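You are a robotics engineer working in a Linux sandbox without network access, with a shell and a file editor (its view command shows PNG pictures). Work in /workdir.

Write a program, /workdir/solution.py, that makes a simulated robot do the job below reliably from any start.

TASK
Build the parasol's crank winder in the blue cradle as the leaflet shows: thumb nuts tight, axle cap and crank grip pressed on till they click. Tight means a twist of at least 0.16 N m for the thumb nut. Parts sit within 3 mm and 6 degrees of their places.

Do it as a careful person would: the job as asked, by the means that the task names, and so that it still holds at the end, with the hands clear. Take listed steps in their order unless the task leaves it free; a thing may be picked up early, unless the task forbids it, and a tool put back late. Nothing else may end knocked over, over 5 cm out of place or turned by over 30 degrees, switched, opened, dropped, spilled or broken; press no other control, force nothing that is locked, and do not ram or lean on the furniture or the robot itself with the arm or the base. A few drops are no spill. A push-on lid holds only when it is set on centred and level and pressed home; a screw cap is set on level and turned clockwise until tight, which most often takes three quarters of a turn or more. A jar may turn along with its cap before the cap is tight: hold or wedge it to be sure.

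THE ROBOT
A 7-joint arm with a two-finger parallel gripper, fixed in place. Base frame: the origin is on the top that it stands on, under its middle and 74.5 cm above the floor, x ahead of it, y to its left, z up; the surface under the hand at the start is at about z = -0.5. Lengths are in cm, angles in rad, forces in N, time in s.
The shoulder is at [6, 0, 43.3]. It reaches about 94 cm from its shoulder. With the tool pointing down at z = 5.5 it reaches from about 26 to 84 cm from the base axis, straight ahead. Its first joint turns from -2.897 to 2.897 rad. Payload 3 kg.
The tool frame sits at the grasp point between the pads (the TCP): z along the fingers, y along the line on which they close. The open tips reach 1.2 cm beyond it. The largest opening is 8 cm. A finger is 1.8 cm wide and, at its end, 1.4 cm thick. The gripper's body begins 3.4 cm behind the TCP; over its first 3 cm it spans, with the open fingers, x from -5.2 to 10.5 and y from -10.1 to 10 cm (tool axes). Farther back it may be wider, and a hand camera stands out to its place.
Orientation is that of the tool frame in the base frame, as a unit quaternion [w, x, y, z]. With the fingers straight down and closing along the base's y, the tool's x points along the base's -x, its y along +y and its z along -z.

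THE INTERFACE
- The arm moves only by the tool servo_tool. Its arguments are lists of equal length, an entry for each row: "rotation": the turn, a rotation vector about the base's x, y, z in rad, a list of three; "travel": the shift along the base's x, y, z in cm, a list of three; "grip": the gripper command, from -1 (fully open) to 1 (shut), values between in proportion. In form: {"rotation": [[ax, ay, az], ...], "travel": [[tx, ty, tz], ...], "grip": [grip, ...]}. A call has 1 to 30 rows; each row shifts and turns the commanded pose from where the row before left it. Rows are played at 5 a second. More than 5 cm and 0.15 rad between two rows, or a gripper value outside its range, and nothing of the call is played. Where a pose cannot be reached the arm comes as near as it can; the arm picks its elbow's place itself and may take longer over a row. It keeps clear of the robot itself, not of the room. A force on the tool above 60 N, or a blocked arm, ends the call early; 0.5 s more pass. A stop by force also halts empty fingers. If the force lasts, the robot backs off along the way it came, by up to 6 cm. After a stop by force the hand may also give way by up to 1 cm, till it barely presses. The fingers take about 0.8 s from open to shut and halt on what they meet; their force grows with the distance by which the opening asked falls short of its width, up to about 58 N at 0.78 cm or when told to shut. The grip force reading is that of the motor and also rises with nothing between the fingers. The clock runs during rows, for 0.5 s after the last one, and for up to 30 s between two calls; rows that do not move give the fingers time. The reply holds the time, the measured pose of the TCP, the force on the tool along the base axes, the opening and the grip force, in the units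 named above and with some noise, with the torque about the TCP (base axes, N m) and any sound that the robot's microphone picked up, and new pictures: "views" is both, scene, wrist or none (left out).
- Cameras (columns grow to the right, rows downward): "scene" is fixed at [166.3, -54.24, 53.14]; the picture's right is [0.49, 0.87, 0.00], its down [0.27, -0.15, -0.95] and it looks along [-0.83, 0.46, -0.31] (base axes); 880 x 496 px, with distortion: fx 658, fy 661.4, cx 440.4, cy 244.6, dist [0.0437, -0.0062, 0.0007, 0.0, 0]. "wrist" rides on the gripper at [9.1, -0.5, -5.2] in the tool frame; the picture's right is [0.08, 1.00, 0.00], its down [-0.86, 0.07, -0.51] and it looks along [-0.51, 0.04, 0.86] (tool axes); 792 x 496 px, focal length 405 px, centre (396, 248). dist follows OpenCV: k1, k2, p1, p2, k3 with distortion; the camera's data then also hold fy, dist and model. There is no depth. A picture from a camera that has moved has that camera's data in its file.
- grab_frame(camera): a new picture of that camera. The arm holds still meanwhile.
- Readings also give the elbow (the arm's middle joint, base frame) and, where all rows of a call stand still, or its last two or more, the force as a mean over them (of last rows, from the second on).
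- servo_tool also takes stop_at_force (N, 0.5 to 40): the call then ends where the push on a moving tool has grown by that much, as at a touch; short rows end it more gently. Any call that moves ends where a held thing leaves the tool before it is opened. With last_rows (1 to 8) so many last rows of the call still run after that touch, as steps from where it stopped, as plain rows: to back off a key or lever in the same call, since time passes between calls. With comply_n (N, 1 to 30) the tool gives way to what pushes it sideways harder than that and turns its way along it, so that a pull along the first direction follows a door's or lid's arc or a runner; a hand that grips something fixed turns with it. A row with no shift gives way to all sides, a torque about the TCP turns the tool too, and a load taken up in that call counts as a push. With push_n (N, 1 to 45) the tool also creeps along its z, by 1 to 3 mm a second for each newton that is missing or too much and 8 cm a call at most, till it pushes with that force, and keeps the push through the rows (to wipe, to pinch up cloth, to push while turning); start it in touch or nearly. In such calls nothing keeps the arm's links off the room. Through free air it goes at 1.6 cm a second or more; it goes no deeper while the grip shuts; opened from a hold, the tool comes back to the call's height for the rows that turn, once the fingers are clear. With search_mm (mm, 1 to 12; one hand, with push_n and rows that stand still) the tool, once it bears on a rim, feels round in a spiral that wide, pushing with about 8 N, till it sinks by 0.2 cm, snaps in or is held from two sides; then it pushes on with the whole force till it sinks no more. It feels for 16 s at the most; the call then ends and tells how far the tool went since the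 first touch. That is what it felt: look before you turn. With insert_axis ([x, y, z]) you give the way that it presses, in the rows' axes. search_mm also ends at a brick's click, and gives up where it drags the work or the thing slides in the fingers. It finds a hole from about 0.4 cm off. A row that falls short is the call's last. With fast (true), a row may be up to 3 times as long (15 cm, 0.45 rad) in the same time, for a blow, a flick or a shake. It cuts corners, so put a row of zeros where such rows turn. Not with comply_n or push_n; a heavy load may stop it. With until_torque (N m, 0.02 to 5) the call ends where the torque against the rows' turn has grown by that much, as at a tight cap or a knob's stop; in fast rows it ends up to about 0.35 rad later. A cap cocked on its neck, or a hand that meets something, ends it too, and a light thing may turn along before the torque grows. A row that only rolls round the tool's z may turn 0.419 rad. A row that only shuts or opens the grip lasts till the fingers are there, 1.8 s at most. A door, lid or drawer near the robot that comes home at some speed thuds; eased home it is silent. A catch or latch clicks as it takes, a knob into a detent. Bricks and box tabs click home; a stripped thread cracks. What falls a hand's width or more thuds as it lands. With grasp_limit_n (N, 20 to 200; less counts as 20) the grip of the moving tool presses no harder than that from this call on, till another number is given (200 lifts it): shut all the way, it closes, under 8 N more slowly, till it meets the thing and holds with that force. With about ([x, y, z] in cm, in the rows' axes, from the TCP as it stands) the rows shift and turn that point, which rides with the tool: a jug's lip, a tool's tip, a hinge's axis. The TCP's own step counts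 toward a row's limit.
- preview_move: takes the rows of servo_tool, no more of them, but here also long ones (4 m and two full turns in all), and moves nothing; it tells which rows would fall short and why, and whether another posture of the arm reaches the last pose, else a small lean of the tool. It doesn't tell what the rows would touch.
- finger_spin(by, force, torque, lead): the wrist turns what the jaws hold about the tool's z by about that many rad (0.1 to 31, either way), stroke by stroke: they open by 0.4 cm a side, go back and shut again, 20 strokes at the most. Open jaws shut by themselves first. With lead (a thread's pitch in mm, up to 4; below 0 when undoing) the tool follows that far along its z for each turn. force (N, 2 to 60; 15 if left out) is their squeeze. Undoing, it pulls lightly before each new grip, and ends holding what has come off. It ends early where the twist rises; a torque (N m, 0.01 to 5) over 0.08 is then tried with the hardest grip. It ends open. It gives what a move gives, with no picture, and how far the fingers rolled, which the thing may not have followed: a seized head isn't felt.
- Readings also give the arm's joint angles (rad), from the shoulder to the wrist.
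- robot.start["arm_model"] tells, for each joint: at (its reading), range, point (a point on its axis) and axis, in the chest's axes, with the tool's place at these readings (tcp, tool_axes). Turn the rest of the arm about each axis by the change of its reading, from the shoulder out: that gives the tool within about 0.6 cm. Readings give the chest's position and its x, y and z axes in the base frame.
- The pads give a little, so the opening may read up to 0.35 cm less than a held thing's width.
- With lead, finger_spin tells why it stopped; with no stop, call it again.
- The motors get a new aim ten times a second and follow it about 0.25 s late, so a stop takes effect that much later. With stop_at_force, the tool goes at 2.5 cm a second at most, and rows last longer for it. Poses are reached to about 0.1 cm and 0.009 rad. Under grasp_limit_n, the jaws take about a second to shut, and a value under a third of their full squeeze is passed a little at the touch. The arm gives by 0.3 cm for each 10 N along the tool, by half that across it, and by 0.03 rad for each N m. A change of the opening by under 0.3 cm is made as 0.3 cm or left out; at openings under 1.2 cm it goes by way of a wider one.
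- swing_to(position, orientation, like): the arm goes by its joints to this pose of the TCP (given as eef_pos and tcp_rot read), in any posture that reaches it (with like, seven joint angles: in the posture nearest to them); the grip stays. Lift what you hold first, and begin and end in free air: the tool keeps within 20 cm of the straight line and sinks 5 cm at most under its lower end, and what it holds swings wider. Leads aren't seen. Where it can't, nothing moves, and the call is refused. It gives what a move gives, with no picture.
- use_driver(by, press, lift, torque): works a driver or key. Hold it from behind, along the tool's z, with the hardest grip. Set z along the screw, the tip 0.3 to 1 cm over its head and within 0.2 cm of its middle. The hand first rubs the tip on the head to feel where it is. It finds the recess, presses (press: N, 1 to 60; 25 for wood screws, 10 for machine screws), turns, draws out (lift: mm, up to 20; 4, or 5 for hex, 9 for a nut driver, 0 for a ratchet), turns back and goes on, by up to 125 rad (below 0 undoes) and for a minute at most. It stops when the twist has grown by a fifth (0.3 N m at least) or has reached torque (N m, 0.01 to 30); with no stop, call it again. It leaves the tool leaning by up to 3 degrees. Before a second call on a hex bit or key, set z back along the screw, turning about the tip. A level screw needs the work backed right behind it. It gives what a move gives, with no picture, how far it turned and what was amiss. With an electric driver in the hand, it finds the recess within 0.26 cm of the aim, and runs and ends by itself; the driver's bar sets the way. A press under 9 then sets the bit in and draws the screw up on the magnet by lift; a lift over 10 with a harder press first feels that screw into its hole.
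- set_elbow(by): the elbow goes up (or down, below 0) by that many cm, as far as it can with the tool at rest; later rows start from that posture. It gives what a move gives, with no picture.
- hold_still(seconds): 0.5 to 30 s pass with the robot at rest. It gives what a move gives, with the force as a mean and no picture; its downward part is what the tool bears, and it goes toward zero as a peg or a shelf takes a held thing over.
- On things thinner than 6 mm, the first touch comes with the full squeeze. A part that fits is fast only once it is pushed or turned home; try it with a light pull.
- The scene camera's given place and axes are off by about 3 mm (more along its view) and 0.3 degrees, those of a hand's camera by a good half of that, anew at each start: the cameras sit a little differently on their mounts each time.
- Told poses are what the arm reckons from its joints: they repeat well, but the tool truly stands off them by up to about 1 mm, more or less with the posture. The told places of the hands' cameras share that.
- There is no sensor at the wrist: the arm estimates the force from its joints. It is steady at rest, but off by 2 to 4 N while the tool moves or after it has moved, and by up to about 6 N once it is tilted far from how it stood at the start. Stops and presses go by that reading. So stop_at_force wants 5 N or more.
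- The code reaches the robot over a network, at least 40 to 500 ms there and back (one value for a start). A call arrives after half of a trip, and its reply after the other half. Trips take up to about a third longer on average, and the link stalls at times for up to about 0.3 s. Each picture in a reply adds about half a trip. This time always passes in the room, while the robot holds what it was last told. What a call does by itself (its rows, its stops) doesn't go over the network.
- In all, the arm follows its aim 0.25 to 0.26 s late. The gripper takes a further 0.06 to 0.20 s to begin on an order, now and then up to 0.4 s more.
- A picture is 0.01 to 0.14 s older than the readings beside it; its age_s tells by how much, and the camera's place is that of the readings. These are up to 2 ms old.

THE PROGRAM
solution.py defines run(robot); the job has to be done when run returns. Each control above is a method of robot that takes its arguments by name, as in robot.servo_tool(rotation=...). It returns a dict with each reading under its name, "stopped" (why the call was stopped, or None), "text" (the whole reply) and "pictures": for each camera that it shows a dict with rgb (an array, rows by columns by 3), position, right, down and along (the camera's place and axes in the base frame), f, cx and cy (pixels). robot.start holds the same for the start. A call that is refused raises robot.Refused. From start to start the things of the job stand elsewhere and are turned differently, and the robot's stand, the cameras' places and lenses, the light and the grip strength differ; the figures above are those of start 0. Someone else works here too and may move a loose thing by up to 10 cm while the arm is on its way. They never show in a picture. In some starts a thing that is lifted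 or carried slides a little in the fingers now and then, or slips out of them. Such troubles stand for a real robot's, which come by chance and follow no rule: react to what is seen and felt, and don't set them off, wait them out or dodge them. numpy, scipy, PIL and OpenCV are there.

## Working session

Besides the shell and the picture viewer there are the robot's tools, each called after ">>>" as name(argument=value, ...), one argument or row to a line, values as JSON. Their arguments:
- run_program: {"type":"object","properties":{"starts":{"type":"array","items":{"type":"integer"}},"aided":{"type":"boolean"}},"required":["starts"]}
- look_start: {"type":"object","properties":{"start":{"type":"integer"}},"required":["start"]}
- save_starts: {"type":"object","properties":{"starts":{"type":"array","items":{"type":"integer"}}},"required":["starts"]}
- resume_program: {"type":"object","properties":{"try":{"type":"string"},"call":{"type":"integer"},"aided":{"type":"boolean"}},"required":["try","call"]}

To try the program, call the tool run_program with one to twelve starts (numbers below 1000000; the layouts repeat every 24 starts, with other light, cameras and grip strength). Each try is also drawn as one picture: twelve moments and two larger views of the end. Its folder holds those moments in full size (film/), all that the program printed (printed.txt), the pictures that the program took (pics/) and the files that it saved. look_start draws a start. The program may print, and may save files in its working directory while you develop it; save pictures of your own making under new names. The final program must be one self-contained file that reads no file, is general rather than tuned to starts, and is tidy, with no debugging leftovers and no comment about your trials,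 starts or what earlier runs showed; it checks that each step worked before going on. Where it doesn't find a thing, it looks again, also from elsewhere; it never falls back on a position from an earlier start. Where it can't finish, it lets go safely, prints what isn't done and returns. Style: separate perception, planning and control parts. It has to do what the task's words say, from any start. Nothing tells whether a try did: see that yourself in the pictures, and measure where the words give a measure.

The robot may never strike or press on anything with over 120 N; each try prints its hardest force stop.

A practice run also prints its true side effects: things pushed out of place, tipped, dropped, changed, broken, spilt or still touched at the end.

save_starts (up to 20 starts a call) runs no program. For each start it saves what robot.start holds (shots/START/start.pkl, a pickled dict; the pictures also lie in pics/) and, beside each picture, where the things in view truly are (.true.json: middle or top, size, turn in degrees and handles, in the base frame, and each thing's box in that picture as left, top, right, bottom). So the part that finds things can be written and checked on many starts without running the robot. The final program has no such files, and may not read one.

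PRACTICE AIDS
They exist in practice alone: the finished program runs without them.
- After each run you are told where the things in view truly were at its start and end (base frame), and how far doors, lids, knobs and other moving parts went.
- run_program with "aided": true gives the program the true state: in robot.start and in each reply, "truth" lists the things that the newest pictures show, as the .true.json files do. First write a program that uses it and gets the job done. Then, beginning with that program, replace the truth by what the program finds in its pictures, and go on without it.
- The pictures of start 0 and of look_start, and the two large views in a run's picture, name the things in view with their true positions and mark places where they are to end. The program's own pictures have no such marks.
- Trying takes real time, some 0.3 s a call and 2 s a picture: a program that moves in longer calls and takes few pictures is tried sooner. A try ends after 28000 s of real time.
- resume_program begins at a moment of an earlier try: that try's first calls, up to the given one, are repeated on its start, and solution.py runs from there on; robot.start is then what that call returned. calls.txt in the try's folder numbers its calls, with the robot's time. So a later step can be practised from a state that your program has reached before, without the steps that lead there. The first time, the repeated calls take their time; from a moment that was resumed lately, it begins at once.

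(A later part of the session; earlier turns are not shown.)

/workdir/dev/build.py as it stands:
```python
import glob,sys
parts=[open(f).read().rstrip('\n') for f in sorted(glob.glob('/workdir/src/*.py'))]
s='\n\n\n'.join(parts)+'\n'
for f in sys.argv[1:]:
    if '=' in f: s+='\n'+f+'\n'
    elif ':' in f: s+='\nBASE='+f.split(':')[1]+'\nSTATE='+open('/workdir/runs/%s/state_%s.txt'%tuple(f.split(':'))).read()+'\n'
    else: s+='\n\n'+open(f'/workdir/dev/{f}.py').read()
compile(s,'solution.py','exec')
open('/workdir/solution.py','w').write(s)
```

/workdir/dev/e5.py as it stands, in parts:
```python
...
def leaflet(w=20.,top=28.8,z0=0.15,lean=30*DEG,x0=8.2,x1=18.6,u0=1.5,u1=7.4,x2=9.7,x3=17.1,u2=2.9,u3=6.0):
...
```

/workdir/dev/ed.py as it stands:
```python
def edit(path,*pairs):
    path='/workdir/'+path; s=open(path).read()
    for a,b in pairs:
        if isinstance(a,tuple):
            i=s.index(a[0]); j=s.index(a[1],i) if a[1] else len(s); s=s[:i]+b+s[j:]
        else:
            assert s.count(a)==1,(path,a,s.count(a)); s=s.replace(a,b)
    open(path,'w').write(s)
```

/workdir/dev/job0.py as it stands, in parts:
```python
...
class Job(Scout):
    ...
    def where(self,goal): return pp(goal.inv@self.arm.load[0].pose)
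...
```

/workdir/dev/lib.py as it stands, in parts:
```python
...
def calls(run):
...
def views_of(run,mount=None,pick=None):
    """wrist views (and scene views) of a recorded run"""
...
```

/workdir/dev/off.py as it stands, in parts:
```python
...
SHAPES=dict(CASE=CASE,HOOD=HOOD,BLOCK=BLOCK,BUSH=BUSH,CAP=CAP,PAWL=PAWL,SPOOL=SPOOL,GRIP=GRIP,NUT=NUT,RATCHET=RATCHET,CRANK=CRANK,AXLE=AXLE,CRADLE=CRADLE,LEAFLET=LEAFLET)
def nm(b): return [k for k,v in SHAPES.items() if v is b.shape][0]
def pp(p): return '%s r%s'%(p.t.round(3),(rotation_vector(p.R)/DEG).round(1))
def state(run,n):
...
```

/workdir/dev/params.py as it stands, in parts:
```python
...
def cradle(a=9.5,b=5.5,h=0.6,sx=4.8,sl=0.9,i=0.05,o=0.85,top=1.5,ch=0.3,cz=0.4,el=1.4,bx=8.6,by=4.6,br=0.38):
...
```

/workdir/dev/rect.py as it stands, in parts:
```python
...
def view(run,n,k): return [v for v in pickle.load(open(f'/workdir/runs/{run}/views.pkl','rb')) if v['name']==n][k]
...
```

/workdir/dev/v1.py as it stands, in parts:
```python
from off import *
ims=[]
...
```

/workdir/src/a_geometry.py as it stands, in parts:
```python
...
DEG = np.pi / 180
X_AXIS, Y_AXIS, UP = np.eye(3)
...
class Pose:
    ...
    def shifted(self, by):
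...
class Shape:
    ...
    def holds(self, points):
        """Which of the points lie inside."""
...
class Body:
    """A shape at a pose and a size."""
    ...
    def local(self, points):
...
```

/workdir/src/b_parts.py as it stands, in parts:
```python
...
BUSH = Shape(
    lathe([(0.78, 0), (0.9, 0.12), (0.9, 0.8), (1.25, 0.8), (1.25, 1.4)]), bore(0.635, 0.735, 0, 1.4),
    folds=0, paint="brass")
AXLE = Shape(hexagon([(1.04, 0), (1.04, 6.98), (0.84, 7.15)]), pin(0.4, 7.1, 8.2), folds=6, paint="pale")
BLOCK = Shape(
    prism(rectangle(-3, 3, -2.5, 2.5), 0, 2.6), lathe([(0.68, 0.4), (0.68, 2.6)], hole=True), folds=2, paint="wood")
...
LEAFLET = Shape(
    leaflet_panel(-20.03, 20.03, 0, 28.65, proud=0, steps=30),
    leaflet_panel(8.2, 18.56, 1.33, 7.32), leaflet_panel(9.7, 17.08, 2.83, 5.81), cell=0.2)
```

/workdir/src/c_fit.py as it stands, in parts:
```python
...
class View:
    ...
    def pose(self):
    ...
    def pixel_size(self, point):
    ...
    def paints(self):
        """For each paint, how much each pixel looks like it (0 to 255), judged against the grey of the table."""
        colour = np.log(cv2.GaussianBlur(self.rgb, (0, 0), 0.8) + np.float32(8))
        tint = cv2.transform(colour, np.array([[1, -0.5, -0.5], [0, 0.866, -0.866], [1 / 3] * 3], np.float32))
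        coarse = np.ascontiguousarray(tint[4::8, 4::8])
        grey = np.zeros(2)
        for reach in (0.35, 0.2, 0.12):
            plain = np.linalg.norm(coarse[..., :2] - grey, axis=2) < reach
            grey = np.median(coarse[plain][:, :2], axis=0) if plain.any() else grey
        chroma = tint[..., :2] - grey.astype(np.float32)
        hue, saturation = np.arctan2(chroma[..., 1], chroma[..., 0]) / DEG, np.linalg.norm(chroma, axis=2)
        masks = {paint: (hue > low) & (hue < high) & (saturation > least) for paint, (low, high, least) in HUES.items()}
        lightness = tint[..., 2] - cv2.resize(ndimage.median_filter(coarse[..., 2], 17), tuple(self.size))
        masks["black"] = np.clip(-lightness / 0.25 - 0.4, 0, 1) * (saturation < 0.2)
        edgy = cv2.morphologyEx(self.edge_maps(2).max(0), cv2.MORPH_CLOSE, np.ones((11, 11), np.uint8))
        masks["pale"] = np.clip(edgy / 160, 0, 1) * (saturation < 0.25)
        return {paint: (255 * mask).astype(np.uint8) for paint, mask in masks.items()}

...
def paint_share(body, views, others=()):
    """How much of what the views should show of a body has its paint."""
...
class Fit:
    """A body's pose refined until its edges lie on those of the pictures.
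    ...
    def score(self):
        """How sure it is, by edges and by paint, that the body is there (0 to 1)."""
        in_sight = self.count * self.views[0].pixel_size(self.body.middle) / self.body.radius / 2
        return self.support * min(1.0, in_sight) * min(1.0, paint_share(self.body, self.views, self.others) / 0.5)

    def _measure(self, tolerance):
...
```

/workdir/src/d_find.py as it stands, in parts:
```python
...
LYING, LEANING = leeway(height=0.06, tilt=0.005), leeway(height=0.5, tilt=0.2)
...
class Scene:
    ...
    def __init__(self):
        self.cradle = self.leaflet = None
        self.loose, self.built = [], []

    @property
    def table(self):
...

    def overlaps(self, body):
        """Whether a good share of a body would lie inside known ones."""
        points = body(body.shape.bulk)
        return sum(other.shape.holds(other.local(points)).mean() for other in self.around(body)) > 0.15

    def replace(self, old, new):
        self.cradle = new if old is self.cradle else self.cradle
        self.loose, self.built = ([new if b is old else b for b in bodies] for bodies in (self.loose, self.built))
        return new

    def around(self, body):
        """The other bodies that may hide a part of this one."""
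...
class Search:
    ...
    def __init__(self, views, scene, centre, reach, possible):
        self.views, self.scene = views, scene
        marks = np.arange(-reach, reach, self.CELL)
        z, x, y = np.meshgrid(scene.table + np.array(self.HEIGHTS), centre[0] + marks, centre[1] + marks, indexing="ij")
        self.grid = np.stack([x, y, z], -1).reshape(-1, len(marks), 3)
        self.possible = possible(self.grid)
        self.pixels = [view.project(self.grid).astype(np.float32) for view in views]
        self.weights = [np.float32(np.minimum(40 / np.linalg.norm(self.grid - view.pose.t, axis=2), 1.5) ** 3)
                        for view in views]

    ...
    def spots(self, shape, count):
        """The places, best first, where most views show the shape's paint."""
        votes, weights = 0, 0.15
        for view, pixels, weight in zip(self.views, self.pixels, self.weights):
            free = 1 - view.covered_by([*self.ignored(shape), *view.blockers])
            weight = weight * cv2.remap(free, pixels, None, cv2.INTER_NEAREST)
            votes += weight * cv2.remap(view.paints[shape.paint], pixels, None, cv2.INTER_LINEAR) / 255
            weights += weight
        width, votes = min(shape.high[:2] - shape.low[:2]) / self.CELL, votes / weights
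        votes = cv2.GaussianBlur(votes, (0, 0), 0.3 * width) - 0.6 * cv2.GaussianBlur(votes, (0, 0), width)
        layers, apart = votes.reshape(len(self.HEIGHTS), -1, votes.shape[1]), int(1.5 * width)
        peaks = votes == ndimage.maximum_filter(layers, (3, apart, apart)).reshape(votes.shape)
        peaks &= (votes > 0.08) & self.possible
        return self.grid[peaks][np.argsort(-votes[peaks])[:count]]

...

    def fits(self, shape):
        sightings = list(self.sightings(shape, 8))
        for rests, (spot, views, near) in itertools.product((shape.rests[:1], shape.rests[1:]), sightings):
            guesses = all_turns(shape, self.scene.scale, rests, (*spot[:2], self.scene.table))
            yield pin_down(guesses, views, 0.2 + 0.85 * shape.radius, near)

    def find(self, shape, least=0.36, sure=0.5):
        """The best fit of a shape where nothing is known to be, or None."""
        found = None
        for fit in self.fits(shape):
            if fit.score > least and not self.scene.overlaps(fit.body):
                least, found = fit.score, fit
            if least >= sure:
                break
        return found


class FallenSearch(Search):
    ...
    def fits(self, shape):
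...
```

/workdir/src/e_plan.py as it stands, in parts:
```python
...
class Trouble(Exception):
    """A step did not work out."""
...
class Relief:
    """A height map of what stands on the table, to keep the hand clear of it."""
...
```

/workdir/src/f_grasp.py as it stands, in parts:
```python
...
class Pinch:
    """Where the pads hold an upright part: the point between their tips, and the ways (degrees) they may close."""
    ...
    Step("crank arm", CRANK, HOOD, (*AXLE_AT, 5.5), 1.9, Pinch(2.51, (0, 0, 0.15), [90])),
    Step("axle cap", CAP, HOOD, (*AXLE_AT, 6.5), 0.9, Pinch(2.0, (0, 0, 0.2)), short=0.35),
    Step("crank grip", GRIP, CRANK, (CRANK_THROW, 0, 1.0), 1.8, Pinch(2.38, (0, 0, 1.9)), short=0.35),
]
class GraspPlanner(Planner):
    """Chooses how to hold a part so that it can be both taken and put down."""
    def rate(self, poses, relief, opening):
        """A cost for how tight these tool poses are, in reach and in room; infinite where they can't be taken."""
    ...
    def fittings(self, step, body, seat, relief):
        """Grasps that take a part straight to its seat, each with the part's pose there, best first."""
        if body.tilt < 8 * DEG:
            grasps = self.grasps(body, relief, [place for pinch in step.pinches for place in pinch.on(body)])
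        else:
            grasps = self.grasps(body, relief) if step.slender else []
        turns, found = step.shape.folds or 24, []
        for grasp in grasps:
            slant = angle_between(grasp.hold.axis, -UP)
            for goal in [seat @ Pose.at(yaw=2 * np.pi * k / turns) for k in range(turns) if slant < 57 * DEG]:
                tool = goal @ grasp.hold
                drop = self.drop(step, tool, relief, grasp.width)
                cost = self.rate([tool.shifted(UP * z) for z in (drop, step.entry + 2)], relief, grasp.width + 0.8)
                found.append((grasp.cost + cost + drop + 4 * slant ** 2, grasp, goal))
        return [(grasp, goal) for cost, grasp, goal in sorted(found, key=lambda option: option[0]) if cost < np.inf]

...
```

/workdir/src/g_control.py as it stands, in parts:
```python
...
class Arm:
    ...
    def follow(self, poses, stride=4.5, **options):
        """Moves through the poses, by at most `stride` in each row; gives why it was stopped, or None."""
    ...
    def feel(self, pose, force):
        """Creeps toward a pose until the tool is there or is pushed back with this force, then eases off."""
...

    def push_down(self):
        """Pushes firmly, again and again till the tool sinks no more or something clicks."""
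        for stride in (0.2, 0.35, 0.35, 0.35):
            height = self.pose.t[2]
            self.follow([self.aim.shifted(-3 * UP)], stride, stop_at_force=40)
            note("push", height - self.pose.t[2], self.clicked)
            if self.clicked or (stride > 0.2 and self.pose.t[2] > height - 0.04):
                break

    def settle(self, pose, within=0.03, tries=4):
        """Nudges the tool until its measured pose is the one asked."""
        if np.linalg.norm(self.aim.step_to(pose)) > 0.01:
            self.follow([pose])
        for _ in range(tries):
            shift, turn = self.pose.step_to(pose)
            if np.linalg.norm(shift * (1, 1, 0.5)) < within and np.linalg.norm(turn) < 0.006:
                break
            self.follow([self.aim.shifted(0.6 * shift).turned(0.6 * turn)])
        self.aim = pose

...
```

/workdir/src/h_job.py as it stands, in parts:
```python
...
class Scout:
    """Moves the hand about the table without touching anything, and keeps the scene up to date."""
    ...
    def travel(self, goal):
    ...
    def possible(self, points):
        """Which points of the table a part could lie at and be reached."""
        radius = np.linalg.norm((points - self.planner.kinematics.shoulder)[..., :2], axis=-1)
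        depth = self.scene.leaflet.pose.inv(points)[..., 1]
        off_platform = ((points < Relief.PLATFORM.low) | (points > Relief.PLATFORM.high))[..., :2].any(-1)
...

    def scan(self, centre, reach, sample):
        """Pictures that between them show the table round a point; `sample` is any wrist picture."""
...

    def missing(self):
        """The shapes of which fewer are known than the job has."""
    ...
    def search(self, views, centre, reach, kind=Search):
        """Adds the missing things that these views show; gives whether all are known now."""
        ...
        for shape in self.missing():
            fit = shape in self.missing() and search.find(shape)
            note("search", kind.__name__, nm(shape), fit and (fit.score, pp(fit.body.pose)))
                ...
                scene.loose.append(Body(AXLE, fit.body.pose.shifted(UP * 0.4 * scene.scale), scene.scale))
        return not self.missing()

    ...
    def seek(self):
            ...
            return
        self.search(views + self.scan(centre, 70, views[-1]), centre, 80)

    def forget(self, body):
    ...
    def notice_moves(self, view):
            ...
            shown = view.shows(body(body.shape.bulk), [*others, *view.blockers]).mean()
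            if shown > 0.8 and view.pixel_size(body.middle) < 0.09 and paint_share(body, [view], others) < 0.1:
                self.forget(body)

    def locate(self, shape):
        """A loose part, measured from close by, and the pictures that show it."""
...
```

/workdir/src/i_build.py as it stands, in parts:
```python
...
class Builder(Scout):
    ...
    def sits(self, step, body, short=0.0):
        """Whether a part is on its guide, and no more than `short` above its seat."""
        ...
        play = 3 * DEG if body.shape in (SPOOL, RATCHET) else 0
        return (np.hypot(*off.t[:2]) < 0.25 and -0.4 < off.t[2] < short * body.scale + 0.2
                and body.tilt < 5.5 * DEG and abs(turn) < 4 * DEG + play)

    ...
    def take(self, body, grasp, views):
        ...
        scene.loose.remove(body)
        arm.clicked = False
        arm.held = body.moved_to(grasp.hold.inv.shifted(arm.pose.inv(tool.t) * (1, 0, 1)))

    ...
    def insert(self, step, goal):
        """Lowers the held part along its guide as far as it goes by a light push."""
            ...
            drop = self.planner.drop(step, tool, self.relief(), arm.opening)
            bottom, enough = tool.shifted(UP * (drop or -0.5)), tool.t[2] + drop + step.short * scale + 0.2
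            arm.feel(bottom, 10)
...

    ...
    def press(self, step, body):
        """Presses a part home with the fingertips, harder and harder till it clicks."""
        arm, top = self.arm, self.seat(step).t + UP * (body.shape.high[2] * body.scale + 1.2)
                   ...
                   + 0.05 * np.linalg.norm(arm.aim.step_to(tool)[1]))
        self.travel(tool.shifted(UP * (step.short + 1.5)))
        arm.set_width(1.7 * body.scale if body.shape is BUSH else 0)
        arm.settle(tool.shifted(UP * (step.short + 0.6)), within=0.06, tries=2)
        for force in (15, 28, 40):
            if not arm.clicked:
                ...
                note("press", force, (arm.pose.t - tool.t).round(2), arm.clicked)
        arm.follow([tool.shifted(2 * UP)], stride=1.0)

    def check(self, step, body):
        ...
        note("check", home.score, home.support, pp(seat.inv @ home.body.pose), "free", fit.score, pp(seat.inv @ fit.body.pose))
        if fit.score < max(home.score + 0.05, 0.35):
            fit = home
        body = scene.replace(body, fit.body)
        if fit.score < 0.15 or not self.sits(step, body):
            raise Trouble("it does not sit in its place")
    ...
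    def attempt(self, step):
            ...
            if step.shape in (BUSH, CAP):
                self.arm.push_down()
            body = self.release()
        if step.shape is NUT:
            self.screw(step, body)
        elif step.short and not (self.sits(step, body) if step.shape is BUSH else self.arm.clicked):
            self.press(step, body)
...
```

View /workdir/view/a.png

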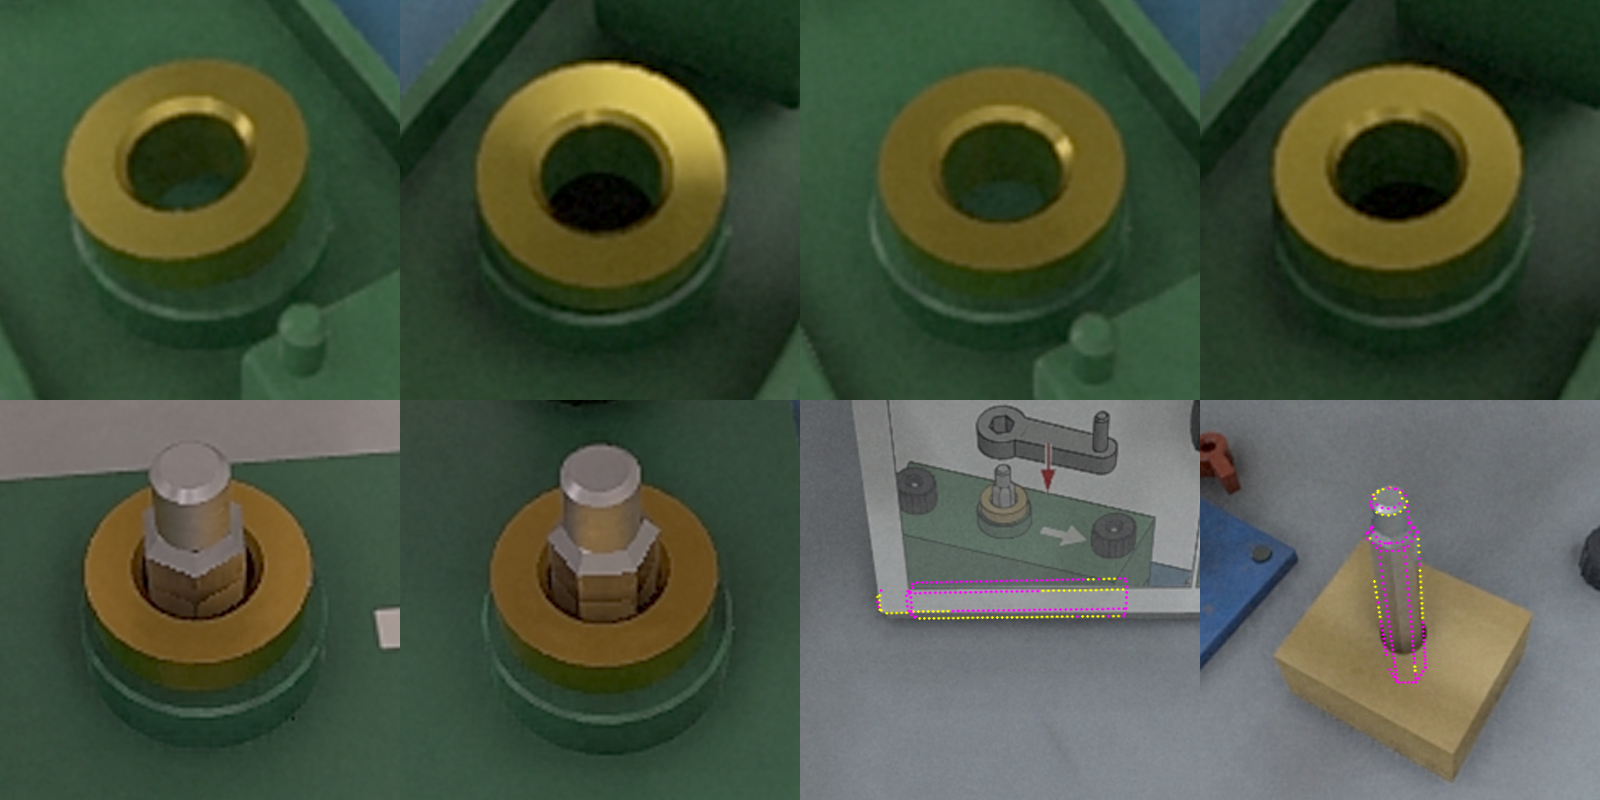

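```bash
cd /workdir && cat > /tmp/e.py <<'E'
import sys; sys.path.insert(0,'/workdir/dev')
from ed import edit
edit('src/c_fit.py',
 ('''        lightness = tint[..., 2] - cv2.resize(ndimage.median_filter(coarse[..., 2], 17), tuple(self.size))
''','''        table = np.where(plain, coarse[..., 2], np.percentile(coarse[..., 2], 60))
        lightness = tint[..., 2] - cv2.resize(ndimage.median_filter(table, 21), tuple(self.size))
'''),
 ('''        return self.support * min(1.0, in_sight) * min(1.0, paint_share(self.body, self.views, self.others) / 0.5)
''','''        painted = min(0.4 + 1.2 * paint_share(self.body, self.views, self.others), 1.0)
        mirrors = self.body.shape.paint == "pale"  # bare metal takes on the colours round it
        return self.support * min(1.0, in_sight) * (0.85 if mirrors else painted)
'''))
edit('src/d_find.py',
 ('''        self.loose, self.built = [], []
''','''        self.loose, self.built = [], []
        self.mirages = []  # bodies that a close look has shown not to be there
'''),
 ('''        self.views, self.scene = views, scene
''','''        self.views, self.scene, self.possible = views, scene, possible
'''),
 ('''        self.possible = possible(self.grid)
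''',''),
 ('''(votes > 0.08) & self.possible''','''(votes > 0.08) & self.possible(self.grid)'''),
 ('''    def fits(self, shape):
        sightings = list(self.sightings(shape, 8))
''','''    def fits(self, shape):
        sightings = list(self.sightings(shape, 8))
'''),
 ('''            if fit.score > least and not self.scene.overlaps(fit.body):''','''            if fit.score > least and self.possible(fit.body.middle) and self.scene.admits(fit.body):'''),
 (('''    def overlaps(self''','''    def replace'''),'''    def admits(self, body):
        """Whether a body could be there: not inside known ones, nor where it was looked for in vain."""
        points = body(body.shape.bulk)
        return (sum(other.shape.holds(other.local(points)).mean() for other in self.around(body)) < 0.15
                and all(np.linalg.norm(m.middle - body.middle) > 1.5 for m in self.mirages if m.shape is body.shape))

'''),
 ('least=0.36, sure=0.5','least=0.34, sure=0.47'),
)
edit('src/h_job.py',
 (('''        depth = self.scene.leaflet''','''    def scan'''),'''        across, depth, _ = np.moveaxis(self.scene.leaflet.local(points), -1, 0)
        off_leaflet = (depth < -1) | (np.abs(across) > LEAFLET.high[0] + 1)
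        off_platform = ((points < Relief.PLATFORM.low) | (points > Relief.PLATFORM.high))[..., :2].any(-1)
        return (radius < 92) & (depth < 14) & (depth > -60) & off_leaflet & off_platform

'''),
 (('''            fit = shape in self.missing() and''','''        return not self.missing()'''),
 '''            stands = [Body(AXLE, block.pose.shifted(UP * 0.4 * block.scale), block.scale)
                      for block in scene.loose if block.shape is BLOCK and shape is AXLE]
            fit = None if any(map(scene.admits, stands)) else search.find(shape)
            note("search", kind.__name__, nm(shape), fit and (fit.score, pp(fit.body.pose)) or len(stands) or None)
            scene.loose += [fit.body] if fit else filter(scene.admits, stands)
'''),
 ('''        self.search(views + self.scan(centre, 70, views[-1]), centre, 80)
''','''        if not self.search(views + self.scan(centre, 70, views[-1]), centre, 80):
            self.scene.mirages = []
'''),
 ('''            if shown > 0.8 and view.pixel_size(body.middle) < 0.09 and paint_share(body, [view], others) < 0.1:
''','''            if (shown > 0.8 and view.pixel_size(body.middle) < 0.09 and paint_share(body, [view], others) < 0.1
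                    and Fit(body, [view], LYING, others).support < 0.35):
'''),
 ('''            self.forget(body)
            raise Trouble("it is not where''','''            self.forget(body)
            scene.mirages.append(body)
            raise Trouble("it is not where'''),
)
edit('src/f_grasp.py',
 ('Pinch(2.0, (0, 0, 0.2)), short=0.35)','Pinch(2.0, (0, 0, 0.3)), short=0.3)'),
 ('Pinch(2.38, (0, 0, 1.9)), short=0.35)','Pinch(2.38, (0, 0, 1.9)), short=0.3)'),
 ('''                cost = self.rate([tool.shifted(UP * z) for z in (drop, step.entry + 2)], relief, grasp.width + 0.8)
''','''                way_down = [tool.shifted(UP * z) for z in (step.entry + 2, drop + min(step.short, 0.3) + 0.1)]
                cost = self.rate(way_down, relief, grasp.width + 0.8)
'''))
edit('src/g_control.py',
 (('''    def push_down''','''    def settle'''),'''    def push_down(self):
        """Pushes harder and harder, till something clicks or the tool sinks no more."""
        for force, stride in [(15, 0.2), (28, 0.2), (40, 0.2)] + [(40, 0.35)] * 5:
            height = self.pose.t[2]
            self.follow([self.aim.shifted(-4 * UP)], stride, stop_at_force=force)
            note("push", force, height - self.pose.t[2], self.clicked)
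            if self.clicked or (stride > 0.2 and self.pose.t[2] > height - 0.03):
                break

'''))
edit('src/i_build.py',
 ('''off.t[2] < short * body.scale + 0.2
                and body.tilt < 5.5 * DEG''','''off.t[2] < short * body.scale + 0.27
                and body.tilt < (5.5 + 8 * short) * DEG'''),
 ('step.short * scale + 0.2','step.short * scale + 0.28'),
 (('''        for force in (15, 28, 40):''','''        arm.follow([tool.shifted(2 * UP)]'''),'''        arm.push_down()
        note("press", (arm.pose.t - tool.t).round(2), arm.clicked or body.shape is BUSH)
'''),
 ('''        arm.follow([tool.shifted(2 * UP)], stride=1.0)''','''        arm.follow([tool.shifted(UP * (step.entry + 0.5))], stride=1.0)'''),
 ('''        self.travel(tool.shifted(UP * (step.short + 1.5)))''','''        self.travel(tool.shifted(UP * (step.entry + 0.7)))'''),
 ('''        arm.settle(tool.shifted(UP * (step.short + 0.6)), within=0.06, tries=2)''','''        arm.settle(tool.shifted(UP * (step.entry + 0.3)), within=0.06, tries=2)
        arm.feel(tool, 6)'''),
 (', harder and harder till it clicks','' ),
 ('''                self.arm.push_down()
''','''                self.arm.feel(self.arm.aim.shifted(-2 * UP), 16)
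'''),
 ('''        elif step.short and not (self.sits(step, body) if step.shape is BUSH else self.arm.clicked):''','''        elif step.short and not self.arm.clicked:'''),
 ('''        if fit.score < max(home.score + 0.05, 0.35):''','''        if fit.support < home.support + 0.05 or fit.score < 0.2:'''),
 ('''        if fit.score < 0.15 or not''','''        if fit.support < 0.36 or fit.score < 0.2 or not'''),
)
E
python3 /tmp/e.py && sed -i 's/^            if k==.search.: show=.*/            if k=="search": show=bool(step) or "None" in r or v[0]<0.44/' dev/brief && python3 dev/build.py TRIES=8 dbg rec && cat > dev/resurvey.py <<'E'
from off import *
import types
def note(*a): pass
for run in sys.argv[1:]:
    import glob,re
    n=min(int(re.findall(r'state_(\d+)',f)[0]) for f in glob.glob(f'/workdir/runs/{run}/state_*.txt'))
    s,m,_=state(run,n); L=calls(run); npic=sum(c[0]=='grab_frame' for c in L[:n+1])
    W,_=views_of(run,m,pick=range(3,npic+1)); old=s.loose; s.loose=[]
    job=Scout.__new__(Scout); job.scene=s; job.planner=GraspPlanner(L[0][2]); job.arm=types.SimpleNamespace(load=[])
    out=[]
    def note(*a): out.append('%s %s'%(a[2],'%.2f'%a[3][0] if isinstance(a[3],tuple) else a[3]))
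    _nm=nm; nm=lambda sh:[k for k,v in SHAPES.items() if v is sh][0]
    t=time.time(); job.search(W,s.cradle.middle,60); nm=_nm
    print(run,round(time.time()-t),out,max(min(np.linalg.norm(b.middle-o.middle) for o in old if o.shape is b.shape) for b in s.loose).round(2))
E
cd dev; sed -i 's/^from off import \*/exec(open("lib.py").read()); exec(open("off.py").read().replace("from lib import *",""))/' resurvey.py; python3 resurvey.py 025_start0 030_start11 030_start13 030_start3
```

```text
025_start0 13 ['HOOD 0.64', 'CASE 0.62', 'BLOCK 0.55', 'BUSH 0.56', 'BUSH 0.65', 'CAP 0.62', 'PAWL 0.52', 'SPOOL 0.66', 'GRIP 0.60', 'NUT 0.56', 'NUT 0.58', 'RATCHET 0.48', 'CRANK 0.48', 'AXLE 1'] 0.05
030_start11 10 ['HOOD 0.70', 'CASE 0.59', 'BLOCK 0.74', 'BUSH 0.59', 'BUSH 0.62', 'CAP 0.59', 'PAWL 0.60', 'SPOOL 0.59', 'GRIP 0.70', 'NUT 0.62', 'NUT 0.63', 'RATCHET 0.54', 'CRANK 0.52', 'AXLE 1'] 0.0
030_start13 15 ['HOOD 0.64', 'CASE 0.61', 'BLOCK 0.60', 'BUSH 0.68', 'BUSH 0.69', 'CAP 0.56', 'PAWL 0.60', 'SPOOL 0.66', 'GRIP 0.58', 'NUT 0.60', 'NUT 0.69', 'RATCHET 0.53', 'CRANK 0.47', 'AXLE 1'] 0.0
030_start3 11 ['HOOD 0.68', 'CASE 0.74', 'BLOCK 0.71', 'BUSH 0.75', 'BUSH 0.77', 'CAP 0.67', 'PAWL 0.70', 'SPOOL 0.72', 'GRIP 0.66', 'NUT 0.57', 'NUT 0.72', 'RATCHET 0.60', 'CRANK 0.55', 'AXLE 1'] 0.0
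```

```bash
cd /workdir && cat > /tmp/e.py <<'E'
import sys; sys.path.insert(0,'/workdir/dev')
from ed import edit
edit('src/i_build.py',
 ('''        arm.clicked = False
        arm.held = body''','''        scene.mirages = [body] if body.shape is AXLE else []
        arm.clicked = False
        arm.held = body'''))
edit('src/d_find.py',('# bodies that a close look has shown not to be there','# bodies that are known not to be there'))
E
python3 /tmp/e.py && python3 dev/build.py TRIES=8 dbg rec
```

```text
(no output)
```

>>> run_program(
  starts=[35,27,1,2,4,5],
  aided=true,
)

```text
start 35: the program ran to its end; ended at 1055 s after 714 calls; force stops 0; side effects: none; picture: runs/031_start35/film.png
truly, at the start (base frame, cm): green winder case middle [41.1, -8.3, 2.6], turned 158.0 degrees; brass bush middle [38.2, -39.0, 0.3], turned 71.0 degrees; hex axle middle [60.5, -38.3, 3.8], turned 42.0 degrees; cord spool middle [29.7, 4.8, 0.4], turned -48.0 degrees; ratchet wheel middle [32.3, -32.3, 0.2], turned -50.0 degrees; red pawl middle [55.2, -28.3, 0.1], turned 19.0 degrees; green hood middle [53.6, -57.4, 1.9], turned 75.0 degrees; brass bush middle [26.0, -13.9, 0.3], turned 43.0 degrees; crank arm middle [43.1, -44.0, 0.9], turned 55.0 degrees; thumb nut middle [67.8, -36.5, 0.2], turned -22.0 degrees; thumb nut middle [37.7, -19.4, 0.2], turned -145.0 degrees; red axle cap middle [64.7, -23.6, 0.3], turned 57.0 degrees; crank grip middle [40.2, -32.8, 0.6], turned -138.0 degrees; wooden axle block middle [60.5, -38.3, 0.8], turned -45.0 degrees; leaflet middle [72.7, -10.8, 13.4], turned -47.0 degrees
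truly, at the end (base frame, cm): green winder case middle [48.3, -30.0, 3.4], turned -48.0 degrees; green hood middle [48.3, -30.0, 4.0], turned -48.0 degrees; brass bush middle [48.0, -29.7, 6.2], turned 12.0 degrees; crank arm middle [49.5, -31.3, 8.0], turned -48.0 degrees; thumb nut middle [44.8, -26.2, 6.0], turned 171.0 degrees; thumb nut middle [51.8, -33.9, 6.0], turned 35.0 degrees; red axle cap middle [48.0, -29.7, 8.5], turned 15.0 degrees; crank grip middle [51.3, -33.3, 9.2], turned -106.0 degrees; wooden axle block middle [60.5, -38.3, 0.8], turned -45.0 degrees; leaflet middle [72.7, -10.8, 13.4], turned -47.0 degrees
[430 p118] ===== withdrawal STATE 712
real 1226 cpu 108 pics 118

start 27: the program ran to its end; ended at 1610 s after 825 calls; force stops 0; side effects: none; picture: runs/031_start27/film.png
truly, at the start (base frame, cm): green winder case middle [41.9, -18.9, 2.8], turned 141.0 degrees; brass bush middle [51.3, 42.5, 0.2], turned 44.0 degrees; hex axle middle [44.7, 0.4, 4.0], turned 67.0 degrees; cord spool middle [24.0, 13.4, 0.3], turned 167.0 degrees; ratchet wheel middle [62.2, 44.8, 0.2], turned -62.0 degrees; red pawl middle [37.4, 34.9, 0.1], turned 14.0 degrees; green hood middle [74.0, 43.6, 2.0], turned -174.0 degrees; brass bush middle [56.4, 17.3, 0.2], turned 122.0 degrees; crank arm middle [32.9, 30.7, 0.9], turned 36.0 degrees; thumb nut middle [40.6, 45.7, 0.2], turned -96.0 degrees; thumb nut middle [27.7, 22.3, 0.2], turned -150.0 degrees; red axle cap middle [65.2, 33.9, 0.3], turned -76.0 degrees; crank grip middle [49.5, 35.7, 0.6], turned -161.0 degrees; wooden axle block middle [44.7, 0.4, 0.8], turned -139.0 degrees; leaflet middle [71.1, 2.9, 13.8], turned -126.0 degrees
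truly, at the end (base frame, cm): green winder case middle [47.0, 20.5, 3.6], turned -126.0 degrees; green hood middle [47.0, 20.5, 4.2], turned -126.0 degrees; brass bush middle [47.3, 21.1, 6.5], turned -60.0 degrees; crank arm middle [46.0, 19.1, 8.6], turned -126.0 degrees; thumb nut middle [43.7, 16.0, 6.4], turned 122.0 degrees; thumb nut middle [50.3, 25.1, 6.4], turned -54.0 degrees; red axle cap middle [47.4, 21.1, 9.1], turned 168.0 degrees; crank grip middle [44.3, 16.8, 9.8], turned -58.0 degrees; wooden axle block middle [44.7, 0.4, 0.8], turned -139.0 degrees; leaflet middle [71.1, 2.9, 13.8], turned -126.0 degrees
[465 p150] ===== withdrawal STATE 823
real 1216 cpu 134 pics 150

start 1: the program ran to its end; ended at 1136 s after 670 calls; force stops 0; side effects: none; picture: runs/031_start1/film.png
truly, at the start (base frame, cm): green winder case middle [19.6, -17.0, 3.3], turned -82.0 degrees; brass bush middle [32.5, 6.8, 0.6], turned 174.0 degrees; hex axle middle [35.7, -7.1, 4.7], turned -90.0 degrees; cord spool middle [44.0, 30.2, 0.7], turned 13.0 degrees; ratchet wheel middle [32.4, 23.7, 0.5], turned -94.0 degrees; red pawl middle [61.7, 30.6, 0.4], turned -164.0 degrees; green hood middle [62.4, 17.9, 2.4], turned 93.0 degrees; brass bush middle [29.4, 3.5, 0.6], turned 28.0 degrees; crank arm middle [28.4, 27.8, 1.3], turned 43.0 degrees; thumb nut middle [70.3, 20.7, 0.5], turned -152.0 degrees; thumb nut middle [57.4, 31.8, 0.5], turned -83.0 degrees; red axle cap middle [35.0, 17.2, 0.6], turned -51.0 degrees; crank grip middle [81.1, 1.3, 1.0], turned 153.0 degrees; wooden axle block middle [35.7, -7.1, 1.2], turned -179.0 degrees; leaflet middle [57.3, -16.3, 12.7], turned -150.0 degrees
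truly, at the end (base frame, cm): green winder case middle [47.8, 13.8, 4.2], turned -150.0 degrees; brass bush middle [48.4, 14.1, 7.3], turned 31.0 degrees; green hood middle [47.8, 13.7, 4.8], turned -149.0 degrees; crank arm middle [46.1, 12.7, 9.5], turned -151.0 degrees; thumb nut middle [53.0, 16.8, 7.2], turned -103.0 degrees; thumb nut middle [42.6, 10.7, 7.2], turned -26.0 degrees; red axle cap middle [48.4, 14.0, 10.1], turned 160.0 degrees; crank grip middle [43.4, 11.3, 10.9], turned -83.0 degrees; wooden axle block middle [35.7, -7.1, 1.2], turned -179.0 degrees; leaflet middle [57.3, -16.3, 12.7], turned -150.0 degrees
[401 p112] ===== withdrawal STATE 667
real 1102 cpu 118 pics 112

start 2: the program ran to its end; ended at 809 s after 1237 calls; force stops 1, the hardest at 60 N; side effects: none; picture: runs/031_start2/film.png
truly, at the start (base frame, cm): green winder case middle [4.3, -31.2, 2.6], turned 19.0 degrees; brass bush middle [33.1, -42.8, 0.0], turned 83.0 degrees; hex axle middle [14.4, -64.9, 3.8], turned -177.0 degrees; cord spool middle [37.6, -29.1, 0.1], turned 128.0 degrees; ratchet wheel middle [29.6, -50.3, 0.0], turned 85.0 degrees; red pawl middle [6.1, -48.4, -0.2], turned -68.0 degrees; green hood middle [18.5, -80.4, 1.8], turned -111.0 degrees; brass bush middle [29.0, -61.2, 0.0], turned -109.0 degrees; crank arm middle [-2.9, -62.3, 0.7], turned -94.0 degrees; thumb nut middle [30.3, -55.2, 0.0], turned 102.0 degrees; thumb nut middle [18.5, -24.3, 0.0], turned -132.0 degrees; red axle cap middle [6.2, -38.0, 0.1], turned 145.0 degrees; crank grip middle [27.6, -45.9, 0.4], turned -130.0 degrees; wooden axle block middle [14.4, -64.9, 0.6], turned -113.0 degrees
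truly, at the end (base frame, cm): green winder case middle [18.1, -47.1, 3.4], turned -99.0 degrees; hex axle middle [18.2, -46.5, 4.9], turned 141.0 degrees; ratchet wheel middle [18.2, -46.6, 4.4], turned 21.0 degrees; green hood middle [18.2, -47.0, 4.0], turned -99.0 degrees; brass bush middle [29.0, -61.2, 0.0], turned -109.0 degrees; crank arm middle [-2.9, -62.3, 0.7], turned -94.0 degrees; thumb nut middle [30.3, -55.2, 0.0], turned 102.0 degrees; thumb nut middle [19.0, -41.5, 6.2], turned -28.0 degrees; red axle cap middle [6.2, -38.0, 0.1], turned 145.0 degrees; crank grip middle [27.6, -45.9, 0.4], turned -130.0 degrees; wooden axle block middle [14.4, -64.9, 0.6], turned -113.0 degrees; leaflet middle [47.7, -56.9, 13.2], turned -98.0 degrees
[259 p85] ===== withdrawal STATE 1207
real 819 cpu 93 pics 85

start 4: the program ran to its end; ended at 1077 s after 629 calls; force stops 1, the hardest at 60 N; side effects: none; picture: runs/031_start4/film.png
truly, at the start (base frame, cm): green winder case middle [62.9, 9.4, 2.6], turned 66.0 degrees; brass bush middle [33.3, 33.8, -0.2], turned -86.0 degrees; hex axle middle [61.0, 37.6, 3.9], turned -25.0 degrees; cord spool middle [41.7, 38.3, -0.1], turned -42.0 degrees; ratchet wheel middle [11.3, 26.2, -0.2], turned 138.0 degrees; red pawl middle [53.3, 7.0, -0.3], turned -176.0 degrees; green hood middle [34.6, 5.3, 1.7], turned -69.0 degrees; brass bush middle [52.6, 38.4, -0.2], turned 64.0 degrees; crank arm middle [44.2, 30.2, 0.6], turned -178.0 degrees; thumb nut middle [61.5, 27.9, -0.2], turned -79.0 degrees; thumb nut middle [18.9, 29.2, -0.2], turned 55.0 degrees; red axle cap middle [65.2, -3.0, -0.1], turned 83.0 degrees; crank grip middle [73.4, 36.9, 0.3], turned -48.0 degrees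; leaflet middle [46.9, 53.1, 11.4], turned -1.0 degrees
truly, at the end (base frame, cm): green winder case middle [47.2, 22.4, 3.4], turned 2.0 degrees; green hood middle [47.3, 22.3, 4.1], turned 2.0 degrees; brass bush middle [46.7, 22.4, 6.6], turned 63.0 degrees; crank arm middle [49.4, 22.5, 8.7], turned 1.0 degrees; thumb nut middle [53.2, 22.6, 6.4], turned -29.0 degrees; thumb nut middle [41.2, 22.2, 6.4], turned 128.0 degrees; red axle cap middle [46.7, 22.4, 9.3], turned 112.0 degrees; crank grip middle [52.4, 22.6, 10.1], turned -35.0 degrees; wooden axle block middle [61.0, 37.6, 0.5], turned 3.0 degrees; leaflet middle [46.9, 53.1, 11.4], turned -1.0 degrees
[368 p110] ===== withdrawal STATE 627
real 1100 cpu 122 pics 110

start 5: the program ran to its end; ended at 429 s after 498 calls; force stops 0; side effects: none; picture: runs/031_start5/film.png
truly, at the start (base frame, cm): green winder case middle [69.4, -46.2, 2.9], turned 54.0 degrees; brass bush middle [46.0, -30.8, 0.2], turned -15.0 degrees; hex axle middle [64.1, -24.5, 4.3], turned 171.0 degrees; cord spool middle [48.7, -43.2, 0.3], turned 60.0 degrees; ratchet wheel middle [32.5, -0.2, 0.1], turned -145.0 degrees; red pawl middle [32.1, -28.5, 0.0], turned 124.0 degrees; green hood middle [32.3, -14.0, 2.0], turned 63.0 degrees; brass bush middle [49.8, -3.8, 0.2], turned -83.0 degrees; crank arm middle [56.0, -39.7, 0.9], turned -115.0 degrees; thumb nut middle [26.3, 1.0, 0.1], turned -108.0 degrees; thumb nut middle [43.3, 14.9, 0.1], turned -178.0 degrees; red axle cap middle [37.8, 1.8, 0.2], turned 77.0 degrees; crank grip middle [56.3, -8.2, 0.6], turned 152.0 degrees
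truly, at the end (base frame, cm): green winder case middle [48.6, -18.0, 3.8], turned -48.0 degrees; brass bush middle [46.0, -30.8, 0.2], turned -15.0 degrees; hex axle middle [64.1, -24.5, 4.3], turned 171.0 degrees; cord spool middle [48.7, -43.2, 0.3], turned 60.0 degrees; ratchet wheel middle [32.5, -0.2, 0.1], turned -145.0 degrees; red pawl middle [32.1, -28.5, 0.0], turned 124.0 degrees; green hood middle [32.3, -14.0, 2.0], turned 63.0 degrees; brass bush middle [49.8, -3.8, 0.2], turned -83.0 degrees; crank arm middle [56.0, -39.7, 0.9], turned -115.0 degrees; thumb nut middle [26.3, 1.0, 0.1], turned -108.0 degrees; thumb nut middle [43.3, 14.9, 0.1], turned -178.0 degrees; red axle cap middle [37.8, 1.8, 0.2], turned 77.0 degrees; crank grip middle [56.3, -8.2, 0.6], turned 152.0 degrees
[79 p47] ===== withdrawal STATE 496
real 492 cpu 100 pics 47
```

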